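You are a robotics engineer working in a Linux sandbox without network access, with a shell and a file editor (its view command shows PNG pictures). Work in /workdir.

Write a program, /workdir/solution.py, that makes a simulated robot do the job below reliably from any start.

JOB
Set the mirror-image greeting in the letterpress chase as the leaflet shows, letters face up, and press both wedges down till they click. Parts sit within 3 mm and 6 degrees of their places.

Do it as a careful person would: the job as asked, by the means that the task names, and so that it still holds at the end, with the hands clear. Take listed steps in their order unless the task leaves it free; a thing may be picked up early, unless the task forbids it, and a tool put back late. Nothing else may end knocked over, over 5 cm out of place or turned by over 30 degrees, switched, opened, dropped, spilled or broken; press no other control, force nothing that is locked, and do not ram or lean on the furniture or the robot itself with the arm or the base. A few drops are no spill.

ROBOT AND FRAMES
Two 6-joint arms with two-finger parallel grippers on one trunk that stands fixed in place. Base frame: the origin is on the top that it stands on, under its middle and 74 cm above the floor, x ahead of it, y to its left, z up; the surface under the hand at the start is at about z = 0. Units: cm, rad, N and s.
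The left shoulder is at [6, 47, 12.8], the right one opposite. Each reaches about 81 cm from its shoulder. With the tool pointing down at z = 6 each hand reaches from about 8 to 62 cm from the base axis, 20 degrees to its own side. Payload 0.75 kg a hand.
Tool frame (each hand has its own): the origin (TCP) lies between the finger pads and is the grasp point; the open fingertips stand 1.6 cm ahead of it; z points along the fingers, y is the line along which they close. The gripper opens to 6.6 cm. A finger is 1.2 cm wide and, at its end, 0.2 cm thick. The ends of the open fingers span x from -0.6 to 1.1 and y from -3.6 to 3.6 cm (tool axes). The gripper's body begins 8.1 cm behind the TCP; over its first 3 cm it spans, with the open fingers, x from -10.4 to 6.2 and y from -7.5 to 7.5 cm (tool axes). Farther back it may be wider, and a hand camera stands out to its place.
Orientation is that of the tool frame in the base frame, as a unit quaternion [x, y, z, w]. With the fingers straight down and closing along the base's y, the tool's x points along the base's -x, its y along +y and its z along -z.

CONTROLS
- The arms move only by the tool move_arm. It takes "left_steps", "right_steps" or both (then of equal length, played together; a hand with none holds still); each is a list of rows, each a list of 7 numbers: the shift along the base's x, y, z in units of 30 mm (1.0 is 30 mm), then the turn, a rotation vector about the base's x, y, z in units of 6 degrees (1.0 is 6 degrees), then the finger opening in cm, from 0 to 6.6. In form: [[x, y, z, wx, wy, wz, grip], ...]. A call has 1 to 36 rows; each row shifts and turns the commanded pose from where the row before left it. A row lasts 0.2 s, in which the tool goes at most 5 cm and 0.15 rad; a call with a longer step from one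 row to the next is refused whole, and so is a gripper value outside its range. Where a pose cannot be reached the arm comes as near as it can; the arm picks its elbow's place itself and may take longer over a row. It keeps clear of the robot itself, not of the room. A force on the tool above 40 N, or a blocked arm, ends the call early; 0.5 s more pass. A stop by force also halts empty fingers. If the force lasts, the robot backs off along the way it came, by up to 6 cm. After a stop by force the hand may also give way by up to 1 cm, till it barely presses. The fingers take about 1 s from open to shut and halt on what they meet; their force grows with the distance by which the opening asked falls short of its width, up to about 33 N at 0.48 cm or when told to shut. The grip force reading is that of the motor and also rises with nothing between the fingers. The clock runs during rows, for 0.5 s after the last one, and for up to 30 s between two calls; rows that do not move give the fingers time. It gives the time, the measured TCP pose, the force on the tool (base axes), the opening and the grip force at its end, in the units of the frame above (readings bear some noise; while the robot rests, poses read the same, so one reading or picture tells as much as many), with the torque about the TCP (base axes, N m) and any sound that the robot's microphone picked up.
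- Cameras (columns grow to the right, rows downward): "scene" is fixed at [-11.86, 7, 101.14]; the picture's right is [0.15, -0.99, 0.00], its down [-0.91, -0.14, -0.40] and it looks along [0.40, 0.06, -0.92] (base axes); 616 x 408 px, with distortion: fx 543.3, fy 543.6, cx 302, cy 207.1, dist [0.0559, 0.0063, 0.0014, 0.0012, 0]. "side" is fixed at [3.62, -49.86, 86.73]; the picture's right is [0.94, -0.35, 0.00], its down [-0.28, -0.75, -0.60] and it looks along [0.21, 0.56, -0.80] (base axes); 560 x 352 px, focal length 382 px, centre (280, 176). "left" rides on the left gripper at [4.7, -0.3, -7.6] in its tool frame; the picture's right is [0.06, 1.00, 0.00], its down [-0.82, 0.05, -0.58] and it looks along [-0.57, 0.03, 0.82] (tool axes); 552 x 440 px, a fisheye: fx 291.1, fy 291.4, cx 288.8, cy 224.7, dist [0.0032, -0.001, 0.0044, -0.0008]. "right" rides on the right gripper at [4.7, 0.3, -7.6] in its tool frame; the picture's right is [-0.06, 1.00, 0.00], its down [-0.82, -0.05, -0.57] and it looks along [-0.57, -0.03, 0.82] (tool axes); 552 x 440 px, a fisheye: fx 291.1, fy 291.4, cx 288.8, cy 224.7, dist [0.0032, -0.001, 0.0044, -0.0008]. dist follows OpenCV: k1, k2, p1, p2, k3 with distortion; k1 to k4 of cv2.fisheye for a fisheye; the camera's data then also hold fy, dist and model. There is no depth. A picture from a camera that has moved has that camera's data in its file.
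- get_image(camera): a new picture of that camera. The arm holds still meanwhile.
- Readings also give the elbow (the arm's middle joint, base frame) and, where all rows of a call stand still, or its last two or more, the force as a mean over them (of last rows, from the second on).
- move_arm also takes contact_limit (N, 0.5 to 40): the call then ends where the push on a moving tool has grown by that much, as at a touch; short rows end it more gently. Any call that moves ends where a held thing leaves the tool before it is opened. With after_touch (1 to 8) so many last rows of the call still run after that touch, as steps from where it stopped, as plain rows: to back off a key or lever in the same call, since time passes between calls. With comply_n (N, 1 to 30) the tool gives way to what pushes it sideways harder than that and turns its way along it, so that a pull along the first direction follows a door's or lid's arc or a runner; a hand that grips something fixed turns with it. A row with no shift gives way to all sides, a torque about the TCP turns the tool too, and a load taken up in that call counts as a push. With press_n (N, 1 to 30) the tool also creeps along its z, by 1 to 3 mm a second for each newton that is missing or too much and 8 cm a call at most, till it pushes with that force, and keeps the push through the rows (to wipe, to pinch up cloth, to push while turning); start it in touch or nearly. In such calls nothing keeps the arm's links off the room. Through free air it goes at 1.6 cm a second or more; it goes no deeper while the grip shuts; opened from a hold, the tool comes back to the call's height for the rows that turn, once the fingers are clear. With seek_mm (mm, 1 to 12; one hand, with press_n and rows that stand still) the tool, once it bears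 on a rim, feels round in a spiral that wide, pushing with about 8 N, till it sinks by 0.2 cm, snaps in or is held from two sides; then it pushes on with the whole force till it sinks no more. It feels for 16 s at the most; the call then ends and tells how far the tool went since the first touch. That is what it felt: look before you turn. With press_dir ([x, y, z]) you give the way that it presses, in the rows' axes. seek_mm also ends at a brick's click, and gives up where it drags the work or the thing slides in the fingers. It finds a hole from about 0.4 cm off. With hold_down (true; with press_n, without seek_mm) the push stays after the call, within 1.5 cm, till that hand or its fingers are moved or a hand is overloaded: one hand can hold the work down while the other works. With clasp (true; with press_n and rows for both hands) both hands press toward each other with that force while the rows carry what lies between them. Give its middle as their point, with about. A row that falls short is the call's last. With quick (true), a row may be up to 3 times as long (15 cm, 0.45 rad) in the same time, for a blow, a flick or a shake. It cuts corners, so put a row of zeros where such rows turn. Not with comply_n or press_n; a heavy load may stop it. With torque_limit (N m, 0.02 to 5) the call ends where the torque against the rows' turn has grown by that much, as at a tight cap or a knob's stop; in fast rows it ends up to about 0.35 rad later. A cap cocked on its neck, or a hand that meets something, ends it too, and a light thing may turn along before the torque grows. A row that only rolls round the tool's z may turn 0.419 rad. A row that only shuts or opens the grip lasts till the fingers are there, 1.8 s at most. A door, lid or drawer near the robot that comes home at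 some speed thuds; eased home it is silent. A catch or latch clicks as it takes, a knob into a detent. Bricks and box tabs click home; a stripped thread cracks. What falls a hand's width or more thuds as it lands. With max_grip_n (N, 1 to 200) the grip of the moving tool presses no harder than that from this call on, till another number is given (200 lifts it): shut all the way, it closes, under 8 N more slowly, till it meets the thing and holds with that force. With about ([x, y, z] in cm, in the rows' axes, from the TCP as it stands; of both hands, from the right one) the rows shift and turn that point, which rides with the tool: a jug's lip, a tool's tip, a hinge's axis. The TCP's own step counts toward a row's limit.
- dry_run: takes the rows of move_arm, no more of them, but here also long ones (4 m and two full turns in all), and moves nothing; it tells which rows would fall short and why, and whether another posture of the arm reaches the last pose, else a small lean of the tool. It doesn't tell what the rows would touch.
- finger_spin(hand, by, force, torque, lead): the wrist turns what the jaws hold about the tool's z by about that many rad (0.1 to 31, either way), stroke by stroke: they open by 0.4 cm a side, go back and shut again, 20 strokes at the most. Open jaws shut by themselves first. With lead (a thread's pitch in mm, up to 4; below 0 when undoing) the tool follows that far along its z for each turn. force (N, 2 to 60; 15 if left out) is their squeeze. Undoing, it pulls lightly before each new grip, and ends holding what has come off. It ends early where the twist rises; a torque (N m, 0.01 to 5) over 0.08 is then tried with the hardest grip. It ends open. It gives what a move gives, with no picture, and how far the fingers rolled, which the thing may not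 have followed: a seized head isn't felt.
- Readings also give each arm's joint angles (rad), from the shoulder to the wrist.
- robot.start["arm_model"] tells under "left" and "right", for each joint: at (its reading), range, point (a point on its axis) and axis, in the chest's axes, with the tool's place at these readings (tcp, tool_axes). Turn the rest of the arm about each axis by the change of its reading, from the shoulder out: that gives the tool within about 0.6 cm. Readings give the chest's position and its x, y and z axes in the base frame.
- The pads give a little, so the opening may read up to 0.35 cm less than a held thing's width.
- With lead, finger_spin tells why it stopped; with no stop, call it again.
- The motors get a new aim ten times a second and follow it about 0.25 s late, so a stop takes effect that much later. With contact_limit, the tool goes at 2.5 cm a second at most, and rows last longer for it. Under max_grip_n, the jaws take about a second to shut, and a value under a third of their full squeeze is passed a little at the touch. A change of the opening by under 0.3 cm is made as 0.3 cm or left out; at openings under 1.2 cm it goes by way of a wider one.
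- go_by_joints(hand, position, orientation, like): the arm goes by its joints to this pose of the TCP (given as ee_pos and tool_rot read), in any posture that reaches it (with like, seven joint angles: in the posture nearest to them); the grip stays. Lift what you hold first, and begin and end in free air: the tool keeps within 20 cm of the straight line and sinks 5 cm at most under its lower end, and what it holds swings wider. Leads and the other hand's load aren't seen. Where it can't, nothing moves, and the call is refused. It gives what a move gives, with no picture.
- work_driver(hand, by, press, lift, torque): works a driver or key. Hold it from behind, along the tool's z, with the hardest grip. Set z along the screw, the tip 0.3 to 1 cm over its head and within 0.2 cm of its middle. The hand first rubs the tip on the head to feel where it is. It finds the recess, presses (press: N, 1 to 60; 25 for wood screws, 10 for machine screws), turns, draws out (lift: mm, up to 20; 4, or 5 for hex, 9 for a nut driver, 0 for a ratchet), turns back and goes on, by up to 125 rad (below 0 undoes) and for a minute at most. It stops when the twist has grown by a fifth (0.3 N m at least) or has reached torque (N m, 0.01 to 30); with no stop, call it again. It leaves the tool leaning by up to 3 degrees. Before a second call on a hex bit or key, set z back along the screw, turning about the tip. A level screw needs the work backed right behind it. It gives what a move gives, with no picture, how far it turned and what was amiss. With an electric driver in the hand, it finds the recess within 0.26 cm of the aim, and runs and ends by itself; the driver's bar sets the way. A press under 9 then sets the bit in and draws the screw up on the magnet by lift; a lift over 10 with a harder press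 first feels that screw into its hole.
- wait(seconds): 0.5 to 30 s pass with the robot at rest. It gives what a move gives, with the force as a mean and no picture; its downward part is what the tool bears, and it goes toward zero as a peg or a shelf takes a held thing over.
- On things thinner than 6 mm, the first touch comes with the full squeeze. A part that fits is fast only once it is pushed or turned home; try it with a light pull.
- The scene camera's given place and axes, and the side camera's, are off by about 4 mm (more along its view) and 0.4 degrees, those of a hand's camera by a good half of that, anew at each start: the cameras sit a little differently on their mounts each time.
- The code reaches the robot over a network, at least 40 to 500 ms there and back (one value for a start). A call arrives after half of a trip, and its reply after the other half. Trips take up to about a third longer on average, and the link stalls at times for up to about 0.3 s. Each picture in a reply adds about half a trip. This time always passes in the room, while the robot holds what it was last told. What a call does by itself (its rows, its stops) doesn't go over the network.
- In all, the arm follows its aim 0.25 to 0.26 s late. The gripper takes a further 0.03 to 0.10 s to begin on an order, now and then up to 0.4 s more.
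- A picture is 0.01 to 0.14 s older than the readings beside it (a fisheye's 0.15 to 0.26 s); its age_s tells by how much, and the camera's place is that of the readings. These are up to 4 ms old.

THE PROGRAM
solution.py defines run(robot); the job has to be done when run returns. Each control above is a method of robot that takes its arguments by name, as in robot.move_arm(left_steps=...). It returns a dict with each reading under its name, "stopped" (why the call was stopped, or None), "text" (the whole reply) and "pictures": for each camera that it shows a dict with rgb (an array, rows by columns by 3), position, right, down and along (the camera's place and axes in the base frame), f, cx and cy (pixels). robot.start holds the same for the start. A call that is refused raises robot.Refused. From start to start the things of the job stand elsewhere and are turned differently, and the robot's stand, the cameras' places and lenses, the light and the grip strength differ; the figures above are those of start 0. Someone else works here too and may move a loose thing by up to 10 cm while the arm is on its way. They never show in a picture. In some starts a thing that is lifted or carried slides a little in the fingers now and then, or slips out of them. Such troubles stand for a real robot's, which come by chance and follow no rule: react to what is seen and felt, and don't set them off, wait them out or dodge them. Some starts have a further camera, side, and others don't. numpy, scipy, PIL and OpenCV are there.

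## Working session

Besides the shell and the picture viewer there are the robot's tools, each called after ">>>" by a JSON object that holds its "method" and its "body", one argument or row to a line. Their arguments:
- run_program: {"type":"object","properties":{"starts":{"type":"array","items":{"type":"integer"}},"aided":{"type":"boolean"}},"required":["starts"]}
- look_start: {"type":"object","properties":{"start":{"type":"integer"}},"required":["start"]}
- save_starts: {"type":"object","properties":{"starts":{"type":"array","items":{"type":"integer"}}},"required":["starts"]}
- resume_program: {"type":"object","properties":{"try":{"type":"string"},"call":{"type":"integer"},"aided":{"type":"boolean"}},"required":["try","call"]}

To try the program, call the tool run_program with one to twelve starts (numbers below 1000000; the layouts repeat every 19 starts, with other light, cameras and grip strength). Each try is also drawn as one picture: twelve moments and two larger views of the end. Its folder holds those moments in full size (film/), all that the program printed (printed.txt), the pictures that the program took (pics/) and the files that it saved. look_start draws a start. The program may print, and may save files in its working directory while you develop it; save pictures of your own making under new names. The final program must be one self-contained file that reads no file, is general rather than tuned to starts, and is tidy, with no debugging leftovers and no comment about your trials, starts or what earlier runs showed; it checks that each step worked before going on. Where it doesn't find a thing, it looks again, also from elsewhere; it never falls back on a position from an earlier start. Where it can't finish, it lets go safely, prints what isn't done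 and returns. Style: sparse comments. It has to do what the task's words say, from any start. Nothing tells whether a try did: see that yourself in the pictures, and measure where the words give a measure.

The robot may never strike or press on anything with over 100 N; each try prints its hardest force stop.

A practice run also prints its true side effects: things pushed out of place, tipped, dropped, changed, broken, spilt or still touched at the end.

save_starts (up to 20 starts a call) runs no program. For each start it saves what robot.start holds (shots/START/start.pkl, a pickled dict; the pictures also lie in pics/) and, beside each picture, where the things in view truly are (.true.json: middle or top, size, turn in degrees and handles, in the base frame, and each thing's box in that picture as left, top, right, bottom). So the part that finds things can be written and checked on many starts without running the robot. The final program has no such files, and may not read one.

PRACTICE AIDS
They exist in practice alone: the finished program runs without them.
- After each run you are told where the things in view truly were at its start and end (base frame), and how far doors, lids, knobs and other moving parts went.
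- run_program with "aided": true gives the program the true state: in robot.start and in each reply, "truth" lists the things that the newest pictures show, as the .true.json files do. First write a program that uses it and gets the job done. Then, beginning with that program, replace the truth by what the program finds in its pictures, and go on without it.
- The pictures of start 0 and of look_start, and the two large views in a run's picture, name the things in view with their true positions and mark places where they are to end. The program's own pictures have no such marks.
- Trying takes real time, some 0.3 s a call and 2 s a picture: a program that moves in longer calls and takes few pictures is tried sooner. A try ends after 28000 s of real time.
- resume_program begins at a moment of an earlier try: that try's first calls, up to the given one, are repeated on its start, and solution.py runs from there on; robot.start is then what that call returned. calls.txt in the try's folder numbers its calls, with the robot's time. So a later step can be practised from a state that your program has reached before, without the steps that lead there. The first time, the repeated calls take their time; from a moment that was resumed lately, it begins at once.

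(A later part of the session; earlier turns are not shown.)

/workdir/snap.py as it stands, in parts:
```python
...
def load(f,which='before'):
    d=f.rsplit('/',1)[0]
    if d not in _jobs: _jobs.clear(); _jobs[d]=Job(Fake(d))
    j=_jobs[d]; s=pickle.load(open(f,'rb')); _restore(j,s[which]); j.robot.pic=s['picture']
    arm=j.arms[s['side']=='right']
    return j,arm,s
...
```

```bash
cd /workdir && cat src/world.py; cat src/devtail.py; cat build.sh
```

```text
# ---------------------------------------------------------------- keeping track of things

WORKPLACE = (0, -42), (66, 54)
SURE_OF_LUGS = 600
IN_HAND = [0.2, 0.08, 0.2, 2 * DEG, 4 * DEG, 2 * DEG]


class World:
    """What is known of the chase, the parts and the arms, kept up to date from pictures."""

    def __init__(self, robot):
        self.robot, self.filter = robot, Filter()
        self.arms = [Arm(robot, self.filter, side) for side in ("left", "right")]
        self.chase = Chase(self.filter)
        self.parts = {name: Part(self.filter, name) for name in (*GLYPHS, *BARS, *WEDGES)}
        self.spots, self.report, self.lug_votes = [], {}, 0.0

    def bodies(self):
        return [b for b in (self.chase, *self.parts.values()) if b.known]

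    def in_chase(self):
        return [p for p in self.parts.values() if p.known and p.parent is self.chase]

    def picture(self, camera):
        return View(self.robot.get_image(camera=camera)["pictures"][camera])

    def find_fingers(self, arm, view):
        """The dark outline of the open fingers shows how the hand's camera sits."""
        view.T = arm.camera.world()
        arm.fingers.open_to(arm.width, True)
        e = view.edges([arm.fingers])
        outward = e["normal"] * np.where(e["a"] == FINGER, 2, -2)[:, None]
        shifts = grid(span(0.7, 0.05), span(0.7, 0.05), span(1.3, 0.1))
        uv = view.project(apply(arm.T, e["local"]) - (shifts @ view.T[:3, :3].T)[:, None])
        contrast = np.log((sample(view.light, uv + outward) + 0.04) / (sample(view.light, uv - outward) + 0.04))
        arm.camera.T = arm.camera.T @ pose(shifts[np.clip(contrast, 0.2, 0.9).sum(1).argmax()])
        self.filter.P, self.report = fit(view, arm.camera, [arm.fingers], 0, reaches=(3, 2))

    def look(self, arm, *wanted):
        """Bring all that shows up to date, and search for the wanted bodies if they have moved. True if they show."""
        view = self.view = self.picture(arm.side)
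        arm.locate(view.T @ inv(arm.mount), arm.joints.q)
        view.T = arm.camera.world()
        arm.fingers.open_to(arm.width, arm.held is None and arm.width > max(1, arm.grip - 0.2))
        for body in self.bodies():
            body.loosen(self.drift(body) * view.inside(view.project(body.world()[:3, 3]), -40))
        self.track(view, arm)
        for body in wanted:
            if body.known and self.report[body][1] < 0.7:
                self.recover(view, arm, body)
        for part in self.in_chase():
            if part not in wanted and self.seen(self.chase) and self.report[part][0] >= 20 and self.report[part][1] < 0.65:
                self.recover(view, arm, part)
            missing = self.seen(self.chase) and self.report[part][0] >= 20 and self.report[part][1] < 0.45
            part.missed = 0 if self.seen(part) else part.missed + missing
        if self.seen(self.chase) and self.lug_votes < SURE_OF_LUGS:
            self.turn_chase(view, arm)
        self.detect(view, arm)
        return all(map(self.seen, wanted))

    def drift(self, body):
        if body.parent not in (None, self.chase):
            return np.array([0.04, 0.02, 0.04, 0.5 * DEG, 1 * DEG, 0.5 * DEG])
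        return level(0.03, 0.1) if body is self.chase else level(0.03, 0.5)

    def track(self, view, arm):
        """Fit from where things are expected, and from where their colours suggest; leave out what fits ill."""
        bodies, saved = self.bodies() + [arm.fingers], self.filter.save()
        fits = []
        for guess in [0] + align(view, arm.camera, bodies):
            P, self.report = fit(view, arm.camera, bodies, guess)
            doubtful = [b for b in self.bodies() if self.doubt(b)]
            if doubtful:
                self.filter.restore(saved)
                P, self.report = fit(view, arm.camera, bodies, guess, doubtful)
            found = sum(count * share for count, share in self.report.values())
            fits.append((found * (0.95 if fits else 1), P, self.report, self.filter.save()))
            self.filter.restore(saved)
        _, self.filter.P, self.report, saved = max(fits, key=first)
        self.filter.restore(saved)

    def seen(self, body):
        expected, share = self.report.get(body, (0, 0))
        return body.known and expected >= 10 and share >= 0.55

    def doubt(self, body):
        return self.report[body][0] >= 10 and not self.seen(body)

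    def refit(self, view, arm, body, T, sd):
        """Fit one body afresh from the pose T, and keep that if more of its edges are found than before."""
        saved, before = self.filter.save(), (self.filter.P.copy(), self.report)
        count, share = self.report.get(body, (0, 0)) if body.known else (0, 0)
        body.reset(body.parent, inv(body.parent.world()) @ T if body.parent else T, sd)
        body.known = True
        bodies = self.bodies() + [arm.fingers]
        muted = [b for b in bodies if b is not body and b.parent is not body]
        self.filter.P, self.report = fit(view, arm.camera, bodies, 0, muted, (6, 4, 2))
        better = self.report[body][1] > share + 0.05 and np.prod(self.report[body]) > count * share
        if self.seen(body) and better and (body.parent is not self.chase or self.fits_in(body)):
            return True
        self.filter.restore(saved)
        self.filter.P, self.report = before
        return False

    def fits_in(self, part):
        """A part in the chase has to show well, and cannot overlap its neighbours."""
        points = apply(part.world(), grid((-1, 0, 1), (-1, 0, 1), [0]) * (part.size / 2 - 0.25) + 0.7 * Z)
        others = [b for b in (self.chase, *self.in_chase()) if b is not part and self.seen(b)]
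        return self.report[part][1] > 0.7 and all(b.clearance(points).min() > -0.15 for b in others)

    def recover(self, view, arm, body):
        """Search round a body that does not show well where it was thought to be."""
        T = body.world()
        depth = view.render([b for b in self.bodies() if body not in (b, b.parent)] + [arm.fingers])[0]
        if body is self.chase:
            searches, sd = [flat_steps(12, 1, span(40, 5) * DEG), flat_steps(1, 0.25, span(5, 1) * DEG)], level(0.5, 2)
        elif body is arm.held:
            pivot = inv(T) @ arm.T @ TIP
            slides = poses_of(grid(span(0.9, 0.15), [0], span(0.6, 0.15), [0], span(24, 4) * DEG, [0]))
            searches, sd = [pivot @ slides @ inv(pivot)], IN_HAND
        else:
            searches, sd = [flat_steps(1.2, 0.15, span(24, 4) * DEG)], level(0.3, 5)
        if self.refit(view, arm, body, T, sd) and self.report[body][1] > 0.7:
            return
        for steps in searches:
            score, T = view.search(body, T, steps, depth)
        if score > 0.5:
            self.refit(view, arm, body, T, sd)

    def lose(self, part):
        part.reset(None, part.world(), 0)
        part.known, part.missed = False, 0
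        self.spots.insert(0, part.T[:3, 3])

    def turn_chase(self, view, arm):
        """The lugs tell which way round the chase lies."""
        chase, others = self.chase, self.bodies()[1:] + [arm.fingers]
        poses, shown = [chase.T, chase.T @ pose(w=Z * np.pi)], []
        for chase.T in poses:
            shown.append(view.render([chase] + others)[1])
        lugs = [(a == IRON) & (b == STEEL) for a, b in (shown, shown[::-1])]
        bed = (shown[0] == STEEL) & (shown[1] == STEEL)
        if bed.any():
            dark = (view.light < 0.62 * np.median(view.light[bed])) - 0.5
            self.lug_votes += dark[lugs[0]].sum() - dark[lugs[1]].sum()
        chase.T, self.lug_votes = poses[int(self.lug_votes < 0)], abs(self.lug_votes)

    def detect(self, view, arm):
        """Name the patches that no known part explains, and note the rest as spots to look at."""
        depth, material = view.render(self.bodies() + [arm.fingers])
        for outline, mask, whole in view.blobs(material):
            spot = view.ground(outline.mean(0), 1.2)
            if norm(spot - view.eye) > 36:
                continue
            found = self.identify(view, outline, mask, depth) if whole else None
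            if found:
                part, T = found
                self.refit(view, arm, part, T, level(1.5, 8))
            self.note(spot)

    def note(self, spot):
        if (spot[:2] > WORKPLACE[0]).all() and (spot[:2] < WORKPLACE[1]).all() and all(norm(spot - s) > 3 for s in self.spots):
            self.spots.append(spot)
        self.spots = [s for s in self.spots if not any(p.known and p.distance(s) < 1.3 for p in self.parts.values())]

    def identify(self, view, outline, mask, depth):
        loose = [p for p in self.parts.values() if not p.known or p.parent is None and not self.seen(p)]
        orange = view.looks[ORANGE][mask].mean() > 0.6
        names = WEDGES if orange else ("first long bar", "short bar", "A")
        share, T, like = max(((*view.overlay(self.parts[n], outline, 0), self.parts[n]) for n in names), key=first)
        if share < 0.72:
            return None
        if like.material != WOOD:
            twins = [p for p in loose if (p.size == like.size).all() and share > 0.8]
            twins = [p for p in twins if not p.known or norm(p.T[:3, 3] - T[:3, 3]) < 12]
            return (min(twins, key=lambda p: p.known), T) if twins else None
        steps = flat_steps(0.2, 0.2, np.arange(0, 360, 10) * DEG)
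        rough = sorted(((*view.search(self.parts[n], T, steps, depth), self.parts[n]) for n in GLYPHS), key=first)
        steps = flat_steps(0.16, 0.08, span(6, 3) * DEG)
        fine = sorted(((*view.search(p, T, steps, depth), p) for _, T, p in rough[-4:]), key=first)
        score, T, part = fine[-1]
        T = max((score, T), view.search(part, T @ pose(w=Z * np.pi), steps, depth), key=first)[1]
        return (part, T) if score > 0.6 and score > fine[-2][0] + 0.08 and part in loose else None


# ======== development wrapper
import time as _time, pickle as _pickle, traceback as _tb, functools as _ft
np.set_printoptions(suppress=True, precision=2, linewidth=200)
_S = dict(n=0, pic=0, truth={}, log=None, job=None, t=0, rec=[])
def _abbr(n): return {'first long bar':'b1','second long bar':'b2','short bar':'b3','long wedge':'w1','short wedge':'w2','heart':'he','flower':'fl','chase':'ch','fingers':'fi'}.get(n,n)
def _log(*a):
    _S['log'].write(' '.join(str(x) for x in a) + '\n'); _S['log'].flush()
def _v(x, f='%.2f'): return '(' + ' '.join(f % a for a in x) + ')'
class _Robot:
    def __init__(s, r): s._r = r; s.start = r.start; s.Refused = r.Refused
    def __getattr__(s, name):
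        f = getattr(s._r, name)
        def call(**k):
            r = f(**k); _S['n'] += 1
            _S['t'] = r.get('time_s', _S['t'])
            if name == 'get_image': _S['picture'] = r['pictures'][k['camera']]
            if r.get('truth'): _S['truth'] = r['truth']
            odd = [x for x in r['text'].split('\n') if 'joints allow a turn' not in x and not x.startswith(('left_', 'right_', 'chest', 'time', 'truth', 'hardest', 'stops so', 'left joints', 'right joints', 'every row'))] if name != 'get_image' else []
            if odd: _log('   #%d %s says: %s' % (_S['n'], name, ' | '.join(odd)[:400]))
            return r
        return call
def _true(b):
    best = None
    for t in _S['truth']:
        n = t['name'].replace('type letter ', '').replace(' block', '').replace('letterpress ', '').replace(' ornament', '').replace(' spacing', '').replace(' locking', '')
        n = n.upper() if len(n) == 1 else n
        if n == b.name or n == 'long bar' and 'long bar' in b.name:
            T = pose((*t['centre'][:2], t['foot_top_z'][0]), Z * (t['yaw'] + (90 if n == 'short wedge' else 0)) * DEG)
            if best is None or norm(T[:3, 3] - b.world()[:3, 3]) < norm(best[0][:3, 3] - b.world()[:3, 3]): best = T, t
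    return best
def _rel(j, p):
    T = inv(j.chase.T) @ p.world(); H = PLACES[p.name]
    o = '%s est%s y%.1f t%.1f' % (_abbr(p.name), _v((T - H)[:3, 3]), wrap(yaw_of(T) - yaw_of(H), p.period) / DEG, np.arccos(min(1, T[2, 2])) / DEG)
    a, c = _true(p), _true(j.chase)
    if a and c:
        T = inv(c[0]) @ a[0]; o += ' true%s y%.0f t%.0f' % (_v((T - H)[:3, 3]), wrap(yaw_of(T) - yaw_of(H), p.period) / DEG, a[1]['tilt'])
    return o
def _overlay(w, a, s=1.5):
    v = w.view; e = v.edges(w.bodies() + [a.fingers]); off, good = v.match(e, 2)
    im = cv2.resize(((v.image[..., ::-1].clip(0, 2) / 2) ** .75 * 255).astype(np.uint8), None, fx=s, fy=s, interpolation=cv2.INTER_CUBIC)
    for u, o, g, b in zip(e['uv'], off, good, e['bold'] | e['relief']):
        if b: cv2.circle(im, tuple(np.round((u + .5) * s - .5).astype(int)), 1, (0, 255, 0) if g > .3 and abs(o) < 1.3 else (0, 0, 255) if g <= .3 else (255, 0, 255), -1)
    cv2.putText(im, str(_S['n']), (5, 25), 0, .8, (0, 255, 255), 2)
    return im
def _wrap(cls, name, after=None, before=None):
    f = getattr(cls, name, None)
    if f is None: return
    @_ft.wraps(f)
    def g(self, *a, **k):
        c = before(self, *a, **k) if before else None
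        r = f(self, *a, **k)
        if after: after(self, r, c, *a, **k)
        return r
    setattr(cls, name, g)
def _looked(w, r, before, arm, *a, **k):
    now = set(w.bodies()); p = arm.held or _S.get('part')
    o = '  #%d look %s' % (_S['n'], arm.side[0]) + ''.join(' %s:%d/%.2f' % (_abbr(b.name), *v) for b, v in w.report.items() if b is p or v[0] >= 12 and (v[1] < .65 or b is w.chase))
    if now - before: o += ' +' + ','.join(_abbr(b.name) for b in now - before)
    if before - now: o += ' LOST ' + ','.join(_abbr(b.name) for b in before - now)
    if p and p.known:
        if w.chase.distance(p.world()[:3, 3]) < 0: o += ' ' + _rel(w, p)
        if arm.held or w.chase.distance(p.world()[:3, 3]) > 0: o += ' tip-in-part' + _v(apply(inv(p.world()), tip_of(arm.T))) + ' lean%.1f' % (lean_of(inv(p.world()) @ arm.T) / DEG)
    _pickle.dump(dict(_S['snap'], after=_state(w), picture=_S['picture'], truth=_S['truth']), open('s%04d.pkl' % _S['n'], 'wb'))
    _log(o + ('' if r else ' UNSEEN')); cv2.imwrite('v%04d.jpg' % _S['n'], _overlay(w, arm), [1, 85])
def _went(arm, r, c, T, *a, **k):
    d = difference(arm.T @ TIP, T @ TIP)
    if _S.get('part') and _S['job'].chase.known: d[:3] = d[:3] @ _S['job'].chase.T[:3, :3]
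    _log('  #%d go %s %s miss%s %s w%.2f F%s' % (_S['n'], arm.side[0], _v(tip_of(T), '%.1f'), _v(d[:3]), _v(d[3:] / DEG, '%.1f'), arm.width, _v(arm.reply[arm.side + '_contact_force'], '%.0f')))
def _step(name):
    def f(j, *a, **k):
        o = []
        if name in ('set', 'press'): _pickle.dump(dict(_state(j), room=j.room), open('c%04d.pkl' % _S['n'], 'wb'))
        for x in a:
            if isinstance(x, Part): _S['part'] = x; o.append(_abbr(x.name))
            elif isinstance(x, Arm): o.append(x.side)
            elif isinstance(x, np.ndarray) and x.shape == (4, 4): o.append(_v(x[:3, 3], '%.1f') + ('lean%.0f yaw%.0f' % (lean_of(x) / DEG, closing_yaw(x) / DEG) if x[2, 2] < 0 else ''))
            elif isinstance(x, np.ndarray): o.append(_v(x, '%.1f'))
            elif isinstance(x, list): o.append(len(x))
            elif isinstance(x, str): o.append(x)
        _S['step'] = name
        _log('#%d t%.0f %s' % (_S['n'], _S['t'], name.upper()), *o)
    return f
def _state(j):
    fr = j.filter.frames; idx = {id(f): i for i, f in enumerate(fr)}
    return dict(P=j.filter.P.copy(), frames=[{k: idx.get(id(v)) if k == 'parent' else np.copy(v) if isinstance(v, np.ndarray) else v for k, v in vars(f).items() if k in ('parent', 'T', 'known', 'error', 'q', 'reading')} for f in fr],
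                arms=[dict(width=a.width, grip=a.grip, command=a.command, sag=a.sag, held=a.held.name if a.held else None, parked=a in j.parked) for a in j.arms], lug_votes=j.lug_votes, spots=list(j.spots), clicked=set(j.clicked), n=_S['n'])
def _restore(j, s):
    fr = j.filter.frames; j.filter.P = s['P'].copy()
    for f, d in zip(fr, s['frames']): vars(f).update({k: (None if v is None else fr[v]) if k == 'parent' else np.copy(v) if isinstance(v, np.ndarray) else v for k, v in d.items()})
    j.parked = {a for a, d in zip(j.arms, s['arms']) if d['parked']}
    for a, d in zip(j.arms, s['arms']): a.width, a.grip, a.command, a.sag, a.held = d['width'], d['grip'], d['command'], d['sag'], j.parts.get(d['held'])
    j.lug_votes, j.spots, j.clicked = s['lug_votes'], list(s['spots']), set(s['clicked'])
def _before(w, arm, *wanted):
    _S['snap'] = dict(before=_state(w), side=arm.side, wanted=[b.name for b in wanted], step=_S.get('step'), part=getattr(_S.get('part'), 'name', None)); return set(w.bodies())
_wrap(World, 'look', _looked, _before)
_wrap(Arm, 'go', _went)
_wrap(Arm, 'send', lambda a, r, c, rows, *x, **k: _S['rec'].append((_S['n'], a.side, a.joints.solve(a.command, a.joints.q), a.joints.q, np.r_[a.reply[a.side + '_contact_force'], a.reply[a.side + '_ft_torque']], tip_of(a.T), len(rows), a.held is not None, _S.get('step'))))
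_wrap(Arm, 'set_grip', lambda arm, r, c, w: _log('  #%d grip %.1f -> %.2f f%.0f' % (_S['n'], w, arm.width, arm.reply[arm.side + '_gripper_force'])))
_wrap(Job, 'plans', lambda j, r, c, *a, **k: _log('  plans', [(round(float(p[0]), 1), p[1].side[0], 'in' if p[3] else 'relay') for p in r[:3]]))
for _n in ('overview', 'set', 'confirm', 'abandon', 'lose', 'pick', 'insert', 'put_down', 'release', 'shove', 'press', 'park', 'inspect', 'right', 'check', 'extract', 'nudge', 'seat'): _wrap(Job, _n, None, _step(_n))
_wrap(Job, '__init__', lambda j, *a: _S.update(job=j))
_run = run
def run(robot):
    _S.update(log=open('log.txt', 'w'), n=0, rec=[], part=None, truth={}); t0 = _time.time()
    _pickle.dump(robot.start, open('start.pkl', 'wb'))
    try: _run(_Robot(robot))
    except Exception: _log(_tb.format_exc()); print(_tb.format_exc()[-600:])
    j = _S['job']; _pickle.dump(_S['rec'], open('rec.pkl', 'wb'))
    for p in j.parts.values():
        if p.known: _log('END', _rel(j, p))
    print('calls %d sim %.0f real %.0f cpu %.0f' % (_S['n'], _S['t'], _time.time() - t0, _time.process_time()))
#!/bin/bash
cd /workdir
cat src/head.py src/glyphs.py src/see.py src/arm.py src/world.py src/plan.py src/job.py > core.py
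if [ "$1" = final ]; then grep -v '#DEV' core.py > solution.py; else cat core.py src/devtail.py > solution.py; fi
python -c "import solution"
```

```bash
cd /workdir && ls runs | tail -15 && cat seg.sh && grep -n "#7[0-9] \|#8[0-9] \|#9[0-9] \|plans" runs/013_start104/log.txt | cut -c1-420 | head -60
```

```text
012_start4
012_start6
012_start7
013_start101
013_start102
013_start103
013_start104
013_start105
013_start106
013_start107
013_start108
013_start109
013_start110
013_start111
013_start112
#!/bin/bash
awk -v a=$2 -v b=$3 '{if (match($0,/#[0-9]+/)) n=substr($0,RSTART+1,RLENGTH-1)+0} n>=a && n<=b' runs/$1/log.txt | sed 's/tip-in-part/tip/; s/ F(.*)$//; s/ w[0-9.]*$//' | cut -c1-${4:-175}
46:  plans [(1.2, 'l', 'in'), (1.4, 'l', 'in'), (1.5, 'l', 'in')]
71:  plans [(0.2, 'l', 'in'), (0.4, 'l', 'in'), (0.4, 'l', 'in')]
85:  #70 look l ch:215/0.89 N:69/0.72 Y:20/0.60 N est(0.64 -0.45 2.68) y-0.2 t0.3 true(0.76 -0.45 2.60) y0 t3 tip-in-part(0.02 -0.00 1.32) lean2.3
86:  #71 go l (24.1 9.9 2.5) miss(-0.08 0.03 -0.03) (0.0 -0.0 0.2) w2.88 F(-0 1 3)
87:  #72 go l (24.4 10.7 2.5) miss(0.02 -0.11 -0.04) (0.1 0.1 -0.2) w2.88 F(4 -12 -3)
88:  #73 look l ch:197/0.81 N:52/0.65 N est(-0.05 -0.01 0.33) y-0.2 t0.1 true(-0.03 0.03 0.20) y0 t2 tip-in-part(0.02 0.00 1.28) lean2.1
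89:#73 t120 RELEASE left
90:  #75 grip 4.2 -> 4.18 f0
91:  #76 go l (24.3 10.6 6.2) miss(0.07 0.09 0.02) (-0.3 -0.4 0.0) w4.18 F(0 0 -7)
92:  #77 look l ch:306/0.91 N:65/0.95 N est(0.10 -0.04 0.00) y-0.4 t0.0 true(0.16 -0.04 0.00) y0 t0
93:#77 t125 SET A
94:  plans [(1.2, 'l', 'in'), (2.4, 'l', 'in'), (14.0, 'l', 'in')]
95:#79 t125 PICK left A (-0.0 0.0 3.0)lean16 yaw-0
96:  #80 go l (30.0 14.3 6.2) miss(-0.01 0.11 0.08) (0.1 -0.5 0.3) w4.97 F(8 -9 -1)
97:  #81 go l (19.5 41.5 6.2) miss(0.21 0.30 0.47) (-0.4 -1.2 0.2) w4.97 F(8 -2 -2)
98:  #82 look l A:67/0.94 fi:74/0.43 tip-in-part(-0.27 0.20 6.63) lean15.2
99:   #83 move_arm says: left hand out of reach, approached as far as the arm can: row 4 (row 4: the arm would meet the robot's body; short by 0.4 cm and 0.0 rad)
100:  #84 go l (19.5 41.5 3.1) miss(-0.16 -0.20 0.25) (0.0 0.4 -0.0) w4.97 F(0 1 4)
101:#85 t134 SET A
102:  plans [(8.2, 'l', 'relay'), (8.3, 'l', 'relay'), (8.3, 'l', 'relay')]
103:   #86 dry_run says: left hand would fall short: row 1, 2, 3, 4, 5, 6 (row 1: the arm would meet the robot's body; short by 1.0 cm and 0.541 rad; no clear posture reaches the last pose from here)
104:   #87 dry_run says: left hand would fall short: row 1, 2, 3, 4, 5, 6 (row 1: the arm would meet the robot's body; short by 7.0 cm and 0.559 rad; another posture of the arm reaches the last pose)
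105:  plans [(8.3, 'l', 'relay'), (8.3, 'l', 'relay'), (9.4, 'l', 'relay')]
106:   #88 dry_run says: left hand would fall short: row 1, 2, 3, 4, 5, 6 (row 1: the arm would meet the robot's body; short by 1.0 cm and 1.571 rad; no clear posture reaches the last pose from here)
107:   #89 dry_run says: left hand would fall short: row 1, 2, 3, 4, 5, 6 (row 1: the arm would meet the robot's body; short by 6.4 cm and 0.175 rad; another posture of the arm reaches the last pose)
108:  plans [(8.3, 'l', 'relay'), (9.4, 'l', 'relay'), (9.5, 'l', 'relay')]
109:   #90 dry_run says: left hand would fall short: row 1, 2, 3, 4, 5, 6 (row 1: the arm would meet the robot's body; short by 1.0 cm and 1.065 rad; another posture of the arm reaches the last pose)
110:   #91 dry_run says: left hand would fall short: row 1, 2, 3, 4, 5, 6 (row 1: the arm would meet the robot's body; short by 6.0 cm and 1.1 rad; another posture of the arm reaches the last pose)
111:  plans [(9.5, 'l', 'relay'), (13.2, 'l', 'relay'), (16.2, 'l', 'in')]
112:   #92 dry_run says: left hand would fall short: row 1, 2, 3, 4, 5, 6 (row 1: the arm would meet the robot's body; short by 1.0 cm and 0.576 rad; another posture of the arm reaches the last pose)
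113:   #93 dry_run says: left hand would fall short: row 1, 2, 3, 4, 5, 6 (row 1: the arm would meet the robot's body; short by 5.8 cm and 1.1 rad; another posture of the arm reaches the last pose)
114:  plans [(13.2, 'l', 'relay'), (16.2, 'l', 'in'), (17.4, 'l', 'in')]
115:   #94 dry_run says: left hand would fall short: row 1, 2, 3, 4, 5, 6 (row 1: the arm would meet the robot's body; short by 1.0 cm and 1.571 rad; another posture of the arm reaches the last pose)
116:  plans [(16.2, 'l', 'in'), (17.4, 'l', 'in'), (23.2, 'l', 'relay')]
117:   #96 dry_run says: left hand would fall short: row 6 (row 6: the arm would meet the robot's body; short by 0.4 cm and 0.0 rad; no clear posture reaches the last pose from here; it does with the tool turned by [0.227, 0.105, -0.07] rad about the base axes)
118:  plans [(23.2, 'l', 'relay'), (23.3, 'l', 'relay'), (23.3, 'l', 'relay')]
119:   #98 dry_run says: left hand would fall short: row 1, 2, 3, 4, 5, 6 (row 1: the arm would meet the robot's body; short by 1.0 cm and 0.541 rad; no clear posture reaches the last pose from here)
120:  plans [(23.3, 'l', 'relay'), (23.3, 'l', 'relay'), (24.4, 'l', 'relay')]
123:  plans [(23.3, 'l', 'relay'), (24.4, 'l', 'relay'), (24.5, 'l', 'relay')]
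126:  plans [(24.5, 'l', 'relay'), (28.2, 'l', 'relay'), (31.2, 'l', 'in')]
129:  plans [(28.2, 'l', 'relay'), (31.2, 'l', 'in'), (32.4, 'l', 'in')]
131:  plans [(31.2, 'l', 'in'), (32.4, 'l', 'in'), (38.2, 'l', 'relay')]
```

```bash
cd /workdir && grep -n "PRESS" runs/013_start105/log.txt; awk '/PRESS/{f=1} f' runs/013_start105/log.txt | cut -c1-420 | head -90
```

```text
521:#468 t662 PRESS w1
529:#475 t677 PRESS w2
540:#487 t695 PRESS w2
550:#498 t716 PRESS w2
#468 t662 PRESS w1
#468 t662 PARK right
  #469 go r (23.0 -33.0 25.0) miss(0.21 -0.03 0.43) (0.8 -1.0 0.1) w6.60 F(1 1 -6)
  #470 go l (34.9 8.6 6.2) miss(0.13 -0.28 -0.67) (0.6 0.5 -0.3) w0.00 F(-9 12 -1)
  #471 look l ch:219/0.77 w1:25/0.96 w1 est(0.01 -0.07 0.12) y-0.8 t0.0 true(-0.07 -0.05 0.10) y-1 t0
  #472 go l (34.9 8.7 3.5) miss(-0.10 0.07 -0.09) (0.2 -0.1 0.1) w0.00 F(1 -2 5)
   #473 move_arm says: heard: snap
  #475 go l (34.9 8.7 6.2) miss(0.09 0.05 -0.13) (0.1 0.4 -0.0) w0.00 F(1 -2 -7)
#475 t677 PRESS w2
  #476 go l (35.2 -2.1 6.2) miss(0.20 -0.15 0.11) (-0.4 0.1 -0.1) w0.00 F(-7 14 0)
  #477 look l ch:423/0.78 b2:45/0.49 b3:35/0.63 w1:22/0.64 w2:38/0.92 w2 est(0.07 -0.03 0.12) y1.2 t0.0 true(0.10 -0.05 0.10) y1 t0
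  #478 go l (35.1 -2.1 3.5) miss(-0.16 0.20 -0.00) (0.0 0.0 0.0) w0.00 F(1 -2 5)
  #479 go l (35.1 -2.1 3.5) miss(-0.22 0.18 -0.01) (0.0 0.0 0.6) w0.00 F(-2 3 -1)
  #480 go l (35.1 -2.1 3.5) miss(-0.07 -0.00 -0.00) (0.3 0.2 0.4) w0.00 F(-2 5 -3)
  #485 go l (35.8 -3.4 6.2) miss(-0.02 -0.01 -0.55) (0.7 0.2 -0.1) w0.00 F(1 -2 -7)
#485 t694 CONFIRM w2
#485 t694 INSPECT (35.1 -2.1 0.9) w2
  #486 go l (33.1 1.4 9.0) miss(0.02 0.12 0.07) (0.3 -0.0 0.1) w6.60 F(8 -15 -1)
  #487 look l ch:593/0.86 w2:25/0.96 w2 est(0.06 -0.04 0.12) y1.0 t0.0 true(0.10 -0.05 0.10) y1 t0
#487 t695 PRESS w2
  #488 go l (30.0 2.1 8.3) miss(0.02 0.04 0.20) (-0.6 -0.2 -0.3) w0.00 F(-6 9 -2)
  #489 go l (35.1 -2.1 6.2) miss(-0.15 -0.09 -0.33) (0.3 0.2 0.1) w0.00 F(5 -12 -3)
  #490 look l ch:514/0.92 w2:19/1.00 w2 est(0.06 -0.03 0.12) y0.9 t0.0 true(0.10 -0.05 0.10) y1 t0
  #491 go l (35.2 -2.1 3.5) miss(0.01 -0.08 0.18) (0.0 -0.3 0.1) w0.00 F(1 -2 4)
  #496 go l (35.5 -3.1 6.2) miss(-0.05 -0.10 -0.35) (0.6 0.4 0.2) w0.00 F(1 -1 -6)
#496 t714 CONFIRM w2
#496 t714 INSPECT (35.2 -2.1 0.9) w2
  #497 go l (33.1 1.3 9.0) miss(0.15 -0.14 0.04) (-0.1 -0.0 -0.6) w6.55 F(9 -14 -1)
  #498 look l ch:738/0.96 w2:40/1.00 w2 est(0.08 -0.01 0.12) y0.8 t0.0 true(0.10 -0.05 0.10) y0 t0
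#498 t716 PRESS w2
#498 t716 PARK left
  #500 go l (31.0 40.0 19.0) miss(-0.12 -0.34 0.50) (-0.1 -1.0 0.2) w6.55 F(9 -3 3)
  #501 go r (35.2 -2.2 6.2) miss(0.38 0.08 -0.83) (-1.0 0.6 0.3) w0.00 F(-6 -11 0)
  #502 look r ch:200/0.69 w2:21/1.00 w2 est(0.11 -0.00 0.12) y0.6 t0.0 true(0.10 -0.05 0.10) y0 t0
  #503 go r (35.2 -2.2 3.5) miss(-0.16 -0.04 -0.09) (0.0 -0.0 -0.1) w0.00 F(2 3 4)
   #506 move_arm says: heard: snap
  #508 go r (35.4 -1.6 6.2) miss(-0.05 -0.06 -0.32) (-0.2 0.1 0.1) w0.00 F(1 1 -7)
#508 t741 INSPECT (37.8 4.4 -0.0)
  #509 go r (33.6 -2.4 12.0) miss(0.02 -0.15 0.04) (0.1 0.1 0.3) w6.55 F(9 16 0)
  #510 look r ch:631/0.91 w2:28/1.00 w2 est(0.11 -0.00 0.00) y0.4 t0.0 true(0.10 -0.05 0.00) y0 t0
#510 t743 PARK right
  #511 go r (23.0 -33.0 25.0) miss(0.22 -0.09 0.45) (0.5 -1.2 0.1) w6.55 F(6 6 4)
#511 t746 PARK left
  #512 go l (31.0 40.0 19.0) miss(-0.02 -0.01 -0.28) (0.3 0.6 0.1) w6.55 F(-6 2 -4)
END K est(0.03 0.01 0.00) y-0.0 t0.0 true(0.10 0.04 0.00) y0 t0
END N est(0.05 0.01 0.00) y0.0 t0.0 true(0.06 0.06 0.00) y0 t0
END A est(0.03 0.01 0.00) y0.1 t0.0 true(0.01 -0.02 0.00) y0 t0
END H est(-0.01 0.00 0.00) y0.2 t0.0 true(0.07 -0.00 0.00) y0 t0
END T est(0.04 0.01 0.00) y-0.0 t0.0 true(0.10 -0.00 0.00) y0 t0
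END he est(0.00 -0.03 0.00) y0.2 t0.0 true(0.04 0.07 0.00) y0 t0
END U est(-0.01 -0.02 0.00) y-0.3 t0.0 true(0.03 0.03 0.00) y0 t0
END O est(-0.01 -0.02 0.00) y-0.2 t0.0 true(-0.04 0.02 0.00) y0 t0
END Y est(-0.01 -0.01 0.00) y-0.3 t0.0 true(0.03 -0.03 0.00) y0 t0
END fl est(0.02 -0.02 0.00) y0.1 t0.0 true(0.04 -0.01 0.00) y0 t0
END b1 est(-0.01 0.03 0.00) y-0.2 t0.0 true(0.02 0.02 0.00) y0 t0
END b2 est(0.01 -0.01 0.00) y-0.0 t0.0 true(0.02 -0.05 0.00) y0 t0
END b3 est(0.07 -0.05 0.00) y0.1 t0.0 true(0.05 -0.04 0.00) y0 t0
END w1 est(0.04 -0.06 0.00) y-0.5 t0.0 true(-0.07 -0.05 0.00) y-1 t0
END w2 est(0.11 -0.00 0.00) y0.4 t0.0 true(0.10 -0.05 0.00) y0 t0
```

```bash
cd /workdir && ls runs/013_start105 | grep -v "^[svc][0-9]" ; sed -n '470,510p' runs/013_start105/calls.txt | cut -c1-300; python - <<'E'
import pickle, numpy as np
np.set_printoptions(suppress=True, precision=2, linewidth=200)
import glob
for d in sorted(glob.glob('runs/01[23]_start*')):
    try: rec=pickle.load(open(d+'/rec.pkl','rb'))
    except Exception as e: print(d,e); continue
    out=[]
    prev=None
    for r in rec:
        n,side,cmd,q,F,tip,nrows,held,step=r
        if step=='press' and nrows==0:
            out.append('%d%s tip%s d%s F%s'%(n,side[0],np.round(tip,1),np.round(tip-prev,2),np.round(F[:3],0)))
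        prev=tip
    print(d[5:], ' | '.join(out))
E
```

```text
calls.txt
film
film.png
log.txt
pics
printed.txt
rec.pkl
solution.py
start.pkl
470 670.0 s move_arm
471 670.2 s get_image
472 672.1 s move_arm
473 674.8 s move_arm
474 675.7 s go_by_joints
475 677.4 s move_arm
476 679.1 s move_arm
477 679.2 s get_image
478 682.5 s move_arm
479 683.6 s move_arm
480 684.7 s move_arm
481 687.4 s move_arm
482 688.3 s go_by_joints
483 691.0 s move_arm
484 691.9 s go_by_joints
485 693.6 s move_arm
486 695.1 s move_arm
487 695.3 s get_image
488 698.2 s move_arm
489 703.6 s move_arm
490 703.7 s get_image
491 705.6 s move_arm
492 708.3 s move_arm
493 709.2 s go_by_joints
494 711.9 s move_arm
495 712.8 s go_by_joints
496 714.5 s move_arm
497 716.0 s move_arm
498 716.2 s get_image
499 724.7 s move_arm
500 726.2 s move_arm
501 729.5 s move_arm
502 729.7 s get_image
503 732.1 s move_arm
504 734.8 s move_arm
505 735.7 s go_by_joints
506 738.4 s move_arm
507 739.3 s go_by_joints
508 741.0 s move_arm
509 742.6 s move_arm
510 742.8 s get_image
012_start11 525r tip[36.  -0.1  3.1] d[ 0.29  0.34 -0.45] F[-1. -3.  9.] | 531r tip[40.4 -9.9  2.9] d[ 0.05  0.02 -0.73] F[-1. -1.  7.]
012_start12 441r tip[27.9  2.1  3. ] d[ 0.07 -0.04 -0.69] F[-0. -2.  8.] | 447r tip[34.2 -6.3  3. ] d[ 0.03 -0.01 -0.86] F[-2. -1.  8.]
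012_start13 492r tip[27.1  1.8  3. ] d[ 0.05  0.1  -0.4 ] F[-3. -6.  6.] | 499r tip[33.  -7.2  3. ] d[ 0.08  0.04 -0.67] F[-1. -2.  8.]
012_start14 471r tip[26.3  2.4  3.2] d[ 0.07  0.1  -0.29] F[ 1.  2. 10.] | 473r tip[26.2  2.4  3.1] d[-0.03 -0.08 -0.1 ] F[-0.  0.  8.] | 480r tip[32.3 -6.1  3. ] d[ 0.1   0.16 -0.6 ] F[-2. -1.  9.]
012_start15 491r tip[29.9  5.2  3.1] d[ 0.21  0.43 -0.34] F[-1. -1.  8.] | 498r tip[34.4 -4.6  3. ] d[ 0.13  0.25 -0.72] F[1. 0. 9.]
012_start17 429r tip[26.9  7.   3.2] d[ 0.08  0.21 -0.3 ] F[-2. -4.  9.] | 431r tip[27.   7.3  3.1] d[ 0.13  0.27 -0.09] F[-2. -1.  9.] | 438r tip[32.8 -1.9  3. ] d[ 0.05  0.02 -0.78] F[ 2.  1. 10.]
012_start18 495r tip[16.9  1.8  3. ] d[-0.03  0.01 -0.65] F[ 0. -2.  8.] | 503r tip[22.9 -6.7  2.9] d[ 0.12  0.35 -0.57] F[-1. -1. 10.]
012_start20 429l tip[14.9  7.3  3. ] d[ 0.1  -0.41 -0.56] F[-0.  0.  9.] | 446l tip[22.9 15.2  2.9] d[ 0.04 -0.03 -0.57] F[-2.  2.  9.]
012_start21 581r tip[29.2 -6.2  2.9] d[ 0.   -0.05 -0.7 ] F[ 0. -2.  8.] | 588r tip[34.6  3.6  3.2] d[ 0.12  0.29 -0.45] F[-1. -2. 10.] | 590r tip[35.   4.1  3.1] d[ 0.37  0.51 -0.08] F[-3. -4.  9.]
012_start4 446r tip[29.   5.2  3.2] d[ 0.22  0.28 -0.63] F[-1. -2. 10.] | 448r tip[29.2  5.7  3.1] d[ 0.24  0.54 -0.1 ] F[ 0. -0.  9.] | 455r tip[35.6 -3.1  3. ] d[ 0.26  0.36 -0.62] F[-1. -2.  8.]
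012_start6 471l tip[11.  10.9  2.9] d[ 0.03 -0.06 -0.63] F[-1.  1.  8.]
012_start7 529l tip[25.1  6.1  2.9] d[ 0.06 -0.09 -0.51] F[-1.  1.  8.]
013_start101 503l tip[20.1 15.4  2.9] d[ 0.02 -0.06 -0.62] F[-2.  3.  7.] | 509l tip[10.8 10.   3. ] d[-0.    0.03 -0.58] F[-1.  2.  8.]
013_start102 546l tip[33.8 12.5  3. ] d[-0.01  0.03 -0.66] F[-1.  0.  8.] | 552l tip[24.9  6.6  3. ] d[-0.02 -0.04 -0.59] F[ 0. -2.  9.]
013_start103 469r tip[20.6  7.8  3.1] d[ 0.12  0.3  -0.59] F[-1. -4.  9.] | 471r tip[20.6  8.2  3. ] d[ 0.07  0.45 -0.1 ] F[-0. -1.  8.] | 477r tip[12.2  0.9  2.9] d[ 0.03  0.03 -0.6 ] F[ 1. -2.  8.]
013_start104 
013_start105 482l tip[35.4 -2.8  3.2] d[ 0.25 -0.76 -0.35] F[-4.  6.  8.] | 484l tip[35.8 -3.4  3.2] d[ 0.35 -0.66 -0.01] F[0. 1. 9.] | 493l tip[35.2 -2.5  3.2] d[ 0.15 -0.37 -0.49] F[-1.  2. 10.] | 495l tip[35.5 -3.1  3.2] d[ 0.29 -0.68 -0.02] F[-2.  2. 10.]
013_start106 559r tip[36.  -0.3  3. ] d[ 0.13  0.21 -0.6 ] F[-1. -0. 10.] | 566r tip[ 40.9 -10.    3. ] d[ 0.21  0.06 -0.39] F[-1. -2. 10.] | 568r tip[ 40.8 -10.    2.9] d[-0.06 -0.03 -0.08] F[-1. -1.  9.]
013_start107 486r tip[27.8  2.3  3. ] d[ 0.02  0.12 -0.57] F[ 0. -2.  8.] | 493r tip[34.4 -6.   3. ] d[ 0.15  0.21 -0.66] F[-1. -2.  8.]
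013_start108 480r tip[27.1  1.9  3. ] d[ 0.13  0.24 -0.5 ] F[-4. -9.  5.] | 486r tip[32.9 -7.2  3. ] d[ 0.01  0.02 -0.77] F[-0. -1.  9.]
013_start109 474r tip[26.3  2.5  3.1] d[ 0.08  0.07 -0.28] F[-1. -4. 10.] | 476r tip[26.3  2.4  3. ] d[-0.01 -0.06 -0.11] F[-0. -2.  7.] | 482r tip[32.2 -6.4  3. ] d[ 0.04  0.01 -0.86] F[-1. -1.  8.]
013_start110 473r tip[30.   4.7  3.1] d[ 0.06  0.1  -0.39] F[-2. -2.  7.] | 480r tip[34.8 -5.   3. ] d[ 0.11  0.03 -0.76] F[ 2.  3. 10.]
013_start111 465l tip[31.   8.7  2.9] d[ 0.04 -0.02 -0.75] F[-1.  1.  8.] | 472l tip[24.   0.7  3. ] d[ 0.07 -0.1  -0.6 ] F[-1.  1. 10.] | 474l tip[24.   0.7  2.9] d[-0.01  0.04 -0.09] F[0. 1. 7.]
013_start112 459r tip[27.1  7.2  3.1] d[ 0.1   0.2  -0.43] F[-1. -3.  7.] | 466r tip[33.  -1.8  3. ] d[ 0.11  0.16 -0.6 ] F[-2. -3.  9.]
```

```bash
cd /workdir && sed -n 1,330p src/see.py
```

```text
LINES = (("K", "N", "A", "H", "T"), ("heart", "U", "O", "Y", "flower"))
EITHER_WAY_UP = ("H", "O", "flower")
BLOCK_DEPTH, BLOCK_BODY, BLOCK_FACE = 3.0, 2.1, 2.3
BARS = {"first long bar": 12.2, "second long bar": 12.2, "short bar": 9.2}
BAR_SIDE = 1.6
WEDGES = {"long wedge": 5.4, "short wedge": 4.2}
WEDGE_WIDTH, WEDGE_HEIGHT = 2.4, 2.1

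# The chase's x runs along the lines and its y towards the first line, as in the leaflet's view from above.
OUTER, INNER, RIM, BED = (9.6, 7.3), (8.21, 5.91), 2.0, 0.8
LUGS = (((-5.59, -5.91), (-4.83, -4.84)), ((0.75, -5.91), (1.51, -4.84)),
        ((7.14, -1.73), (8.21, -0.97)), ((7.14, 3.42), (8.21, 4.17)))
LUG_TOP = 1.9

# One finger in the tool frame, with the gripper shut: the blade, and the knuckle behind it.
BLADE = np.array([[0.95, 0, 1.57], [-0.07, 0, 1.54], [-2.46, 0.66, -5], [1.77, 1.75, -2.5],
                  [0.95, 0.02, 1.57], [2.25, 0.65, -5], [2.25, 2.8, -5], [-2.46, 2.8, -5]])
KNUCKLE = ((-2.7, 0.7, -8.5), (2.8, 14, -4.4))

TABLE, STEEL, IRON, FINGER, WOOD, BROWN, ORANGE, INK = range(8)
WARM = 0.34
X, Y, Z = np.eye(3)
DEG = np.pi / 180


# ---------------------------------------------------------------- geometry

def rot(w):
    return cv2.Rodrigues(np.asarray(w, float))[0]


def rotvec(R):
    return Rotation.from_matrix(R[:3, :3]).as_rotvec()


def pose(p=(0, 0, 0), w=(0, 0, 0)):
    T = np.eye(4)
    T[:3, :3], T[:3, 3] = rot(w), p
    return T


def from_axes(p, R):
    u, _, vt = np.linalg.svd(np.asarray(R, float))
    T = pose(p)
    T[:3, :3] = u @ vt
    return T


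def inv(T):
    return np.linalg.inv(T)


def apply(T, points):
    return np.asarray(points, float) @ T[:3, :3].T + T[:3, 3]


def yaw_of(T):
    return np.arctan2(T[1, 0], T[0, 0])


def wrap(angle, period=2 * np.pi):
    return (angle + period / 2) % period - period / 2


def norm(v):
    return np.linalg.norm(v, axis=-1)


def unit(v):
    return v / np.maximum(norm(v), 1e-12)[..., None]


def soft(x):
    return 1 / (1 + np.exp(-np.clip(x, -20, 20)))


def span(half, step):
    n = int(half / step + 1e-6)
    return np.arange(-n, n + 1) * step


def grid(*axes):
    return np.stack(np.meshgrid(*axes, indexing="ij"), -1).reshape(-1, len(axes)).astype(float)


def box(lo, hi):
    return np.array(list(itertools.product(*zip(lo, hi))), float)


def box_edges(corners):
    return [(corners[a], corners[b]) for a in range(8) for b in range(a) if a ^ b in (1, 2, 4)]


def along(segments, step):
    """Evenly spaced points on the segments, with their tangents."""
    points, tangents = [np.zeros((0, 3))], [np.zeros((0, 3))]
    for a, b in segments:
        n = max(1, round(norm(b - a) / step))
        points.append(a + (np.arange(n)[:, None] + 0.5) / n * (b - a))
        tangents.append(np.tile(unit(b - a), (n, 1)))
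    return np.concatenate(points), np.concatenate(tangents)


def loop(corners):
    return list(zip(corners, np.roll(corners, -1, axis=0)))


def rectangle(x, y, z):
    return loop(np.array([[x, y, z], [-x, y, z], [-x, -y, z], [x, -y, z]], float))


def solid(corners, material):
    planes = ConvexHull(corners).equations
    planes = planes[np.unique(planes.round(4) + 0.0, axis=0, return_index=True)[1]]
    middle = corners.mean(0)
    return planes, material, middle, norm(corners - middle).max()


def outlines(name):
    return [np.array([p.split(",") for p in ring.split()], float) / 100 for ring in GLYPHS[name][1].split("/")]


def wood_at(name, points):
    """Share of bare wood round each point of a block's face."""
    face = np.ones((400, 400), np.float32)
    cv2.fillPoly(face, [np.round(ring * 100 + 200).astype(np.int32) for ring in outlines(name)], 0)
    return sample(cv2.GaussianBlur(face, (0, 0), 6), points[:, :2] * 100 + 200)


# ---------------------------------------------------------------- the filter and the things in it

class Filter:
    """Joint covariance of the small errors, six each, of all frames."""

    def __init__(self):
        self.frames, self.P = [], np.zeros((0, 0))

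    def add(self, frame):
        self.frames.append(frame)
        self.P = np.pad(self.P, (0, 6))
        return slice(len(self.P) - 6, len(self.P))

    def nudge(self, step):
        for frame in self.frames:
            frame.nudge(step[frame.slot])

    def save(self):
        return [dict(vars(frame)) for frame in self.frames]

    def restore(self, saved):
        for frame, state in zip(self.frames, saved):
            vars(frame).update(state)


class Frame:
    def __init__(self, flt, parent=None, T=np.eye(4), sd=0):
        self.filter, self.slot = flt, flt.add(self)
        self.reset(parent, T, sd)

    def reset(self, parent, T, sd):
        self.parent, self.T = parent, T.copy()
        self.loosen(sd, keep=0)

    def loosen(self, sd, keep=1.0):
        P = self.filter.P
        P[self.slot] *= keep
        P[:, self.slot] *= keep
        P[self.slot, self.slot] += np.diag(np.ones(6) * np.square(sd))

    def nudge(self, step):
        T = pose(self.T[:3, 3] + step[:3])
        T[:3, :3] = rot(step[3:]) @ self.T[:3, :3]
        self.T = T

    def world(self):
        return self.parent.world() @ self.T if self.parent else self.T

    def own_twist(self):
        R = self.parent.world()[:3, :3] if self.parent else np.eye(3)
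        return np.block([[R, np.cross(self.world()[:3, 3], R.T).T], [np.zeros((3, 3)), R]])

    def twist(self):
        """How the frame moves in the world for each entry of the filter's state."""
        M = self.parent.twist() if self.parent else np.zeros((6, len(self.filter.P)))
        M[:, self.slot] = self.own_twist()
        return M


def level(shift, turn):
    """Spread of something that lies flat."""
    return np.array([shift, shift, 0, 0, 0, turn * DEG])


class Body(Frame):
    def __init__(self, flt, name, solids, edges, step=0.35):
        super().__init__(flt)
        self.name, self.solids, self.known = name, solids, False
        self.points, self.tangents = along(edges, step)
        self.relief = np.zeros(len(self.points), bool)

    def distance(self, points):
        """How far the points lie outside the body's footprint."""
        return (np.abs(apply(inv(self.world()), points)[..., :2]) - self.size[:2] / 2).max(-1)

    def clearance(self, points):
        local = apply(inv(self.world()), points)
        return np.min([(local @ planes[:, :3].T + planes[:, 3]).max(-1) for planes, *_ in self.solids], axis=0)


class Chase(Body):
    size = np.array([*OUTER, RIM / 2]) * 2

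    def __init__(self, flt):
        (a, b), (x, y) = OUTER, INNER
        lugs = [box((*lo, BED), (*hi, LUG_TOP)) for lo, hi in LUGS]
        walls = [box((-a, y, 0), (a, b, RIM)), box((-a, -b, 0), (a, -y, RIM)),
                 box((-a, -y, 0), (-x, y, RIM)), box((x, -y, 0), (a, y, RIM))]
        solids = [solid(v, IRON) for v in walls + lugs] + [solid(box((-x, -y, 0), (x, y, BED)), STEEL)]
        shapes = [box((-a, -b, 0.08), (a, b, RIM)), box((-x, -y, BED - 0.03), (x, y, RIM))] + lugs
        super().__init__(flt, "chase", solids, [e for v in shapes for e in box_edges(v)], 0.45)
        rings = [(rectangle(a - 0.7, b - 0.7, RIM), IRON), (rectangle(x - 1.8, y - 1.8, BED), STEEL),
                 (rectangle(a + 1.2, b + 1.2, 0), TABLE)]
        rings = [(along(edges, 1.8)[0], material) for edges, material in rings]
        self.skin = np.concatenate([p for p, _ in rings])
        self.coat = np.concatenate([np.full(len(p), m) for p, m in rings])
        self.probes = self.skin, self.coat


class Part(Body):
    """Origin in the middle of the underside; x along a bar or wedge, y up the letter."""

    def __init__(self, flt, name):
        if name in GLYPHS:
            self.size, self.material = np.array([GLYPHS[name][0], BLOCK_DEPTH, BLOCK_BODY]), WOOD
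        elif name in BARS:
            self.size, self.material = np.array([BARS[name], BAR_SIDE, BAR_SIDE]), BROWN
        else:
            self.size, self.material = np.array([WEDGES[name], WEDGE_WIDTH, WEDGE_HEIGHT]), ORANGE
        self.period = np.pi if name in EITHER_WAY_UP or name not in GLYPHS else 2 * np.pi
        x, y, z = self.size * [0.5, 0.5, 1]
        corners = box((-x, -y, 0.23), (x, y, z))
        if self.material == ORANGE:
            corners[::2, :2] -= np.sign(corners[::2, :2]) * 0.09
        super().__init__(flt, name, [solid(corners, self.material)], box_edges(corners))
        self.corners, self.missed = corners, 0
        rim = along(rectangle(x - 0.2, y - 0.2, z - 0.3), 2.2)[0]
        self.probes = rim, np.full(len(rim), INK)
        if self.material == WOOD:
            rings = [np.c_[ring, np.full(len(ring), BLOCK_FACE)] for ring in outlines(name)]
            points, tangents = along([e for ring in rings for e in loop(ring) if norm(e[1] - e[0]) > 0.28], 0.3)
            self.relief = np.r_[self.relief, np.ones(len(points), bool)]
            self.points, self.tangents = np.r_[self.points, points], np.r_[self.tangents, tangents]
            self.skin = grid(span(x - 0.05, 0.18), span(y - 0.05, 0.18), [BLOCK_FACE - 0.08])
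            self.wood = wood_at(name, self.skin)
        else:
            top, foot = (along(rectangle(x - d, y - d, h), 0.5)[0] for d, h in ((0.15, z), (0.3, 0.35)))
            self.skin = np.r_[top, foot]
            self.coat = np.r_[np.full(len(top), self.material), np.full(len(foot), INK)]


class Fingers(Body):
    def __init__(self, flt, tool):
        super().__init__(flt, "fingers", [], [])
        self.parent, self.known = tool, True
        self.probes = np.zeros((0, 3)), np.zeros(0, int)

    def open_to(self, width, measure):
        sides = [(v + [0, width / 2, 0]) * [1, s, 1] for s in (1, -1) for v in (BLADE, box(*KNUCKLE))]
        self.solids = [solid(v, FINGER) for v in sides]
        edges = [(v[a], v[a] + share * (v[b] - v[a])) for v in sides[::2]
                 for a, b, share in ((0, 1, 1), (1, 2, 0.6), (0, 3, 0.7))]
        self.points, self.tangents = along(edges if measure else [], 0.2)
        self.relief = np.zeros(len(self.points), bool)


# ---------------------------------------------------------------- pictures

def sample(image, uv):
    flat = uv.reshape(-1, 2).astype(np.float32)
    padded = np.pad(flat, ((0, 1000 - len(flat) % 1000), (0, 0))).reshape(-1, 1000, 2)
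    out = cv2.remap(image, padded, None, cv2.INTER_LINEAR, borderMode=cv2.BORDER_REPLICATE)
    return out.reshape((-1,) + image.shape[2:])[:len(flat)].reshape(uv.shape[:-1] + image.shape[2:])


def camera_pose(picture):
    return from_axes(picture["position"], np.array([picture["right"], picture["down"], picture["along"]]).T)


def tones(colour):
    """Brightness, warmth (red against blue) and redness (red against green), with the table as white."""
    r, g, b = np.moveaxis(np.maximum(colour, 0) + 0.03, -1, 0)
    return colour.mean(-1), np.log(r / b), np.log(r / g)


def woodiness(colour):
    return colour[..., 1] - 0.6 * colour[..., 2]


class View:
    def __init__(self, picture):
        self.T = camera_pose(picture)
        self.fisheye = picture.get("model") == "fisheye"
        self.focal = np.array([picture["f"], picture.get("fy", picture["f"])])
        self.centre = np.array([picture["cx"], picture["cy"]])
        self.k = np.asarray(picture.get("dist", np.zeros(5)), float)
        rgb = np.asarray(picture["rgb"], np.float32)[..., :3]
        self.height, self.width = rgb.shape[:2]
        pixels = cv2.GaussianBlur(rgb, (0, 0), 2)[::4, ::4].reshape(-1, 3) + 1
        pixels = pixels[pixels.mean(1) > 0.5 * np.percentile(pixels.mean(1), 75)]
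        warmth = np.log(pixels[:, 0] / pixels[:, 2])
        self.image = rgb / np.median(pixels[warmth < np.percentile(warmth, 8) + 0.07], axis=0)
        smooth = cv2.GaussianBlur(self.image, (0, 0), 0.8)
        self.light, self.warmth, red = tones(smooth)
        self.wood, self.hue = woodiness(smooth), red - 0.47 * self.warmth
        warm = soft((self.warmth - WARM + 0.07 * soft((0.33 - self.light) / 0.05)) / 0.035)
        reddish = soft(self.hue / 0.015)
        orange = soft((red - 0.56) / 0.025)
        blue = soft((0.09 - self.warmth) / 0.015) * soft((self.light - 0.4) / 0.04)
        dark = soft((0.72 - self.light) / 0.06)
        self.looks = {TABLE: blue, STEEL: (1 - blue) * (1 - dark * (1 - warm)), IRON: (1 - blue) * (1 - warm) * dark,
                      BROWN: warm * reddish * (1 - orange), ORANGE: warm * orange, INK: warm}

    @property
    def eye(self):
        return self.T[:3, 3]

    def lens(self, v):
        k = self.k
        if self.fisheye:
            r = np.hypot(v[..., 0], v[..., 1]) + 1e-9
```

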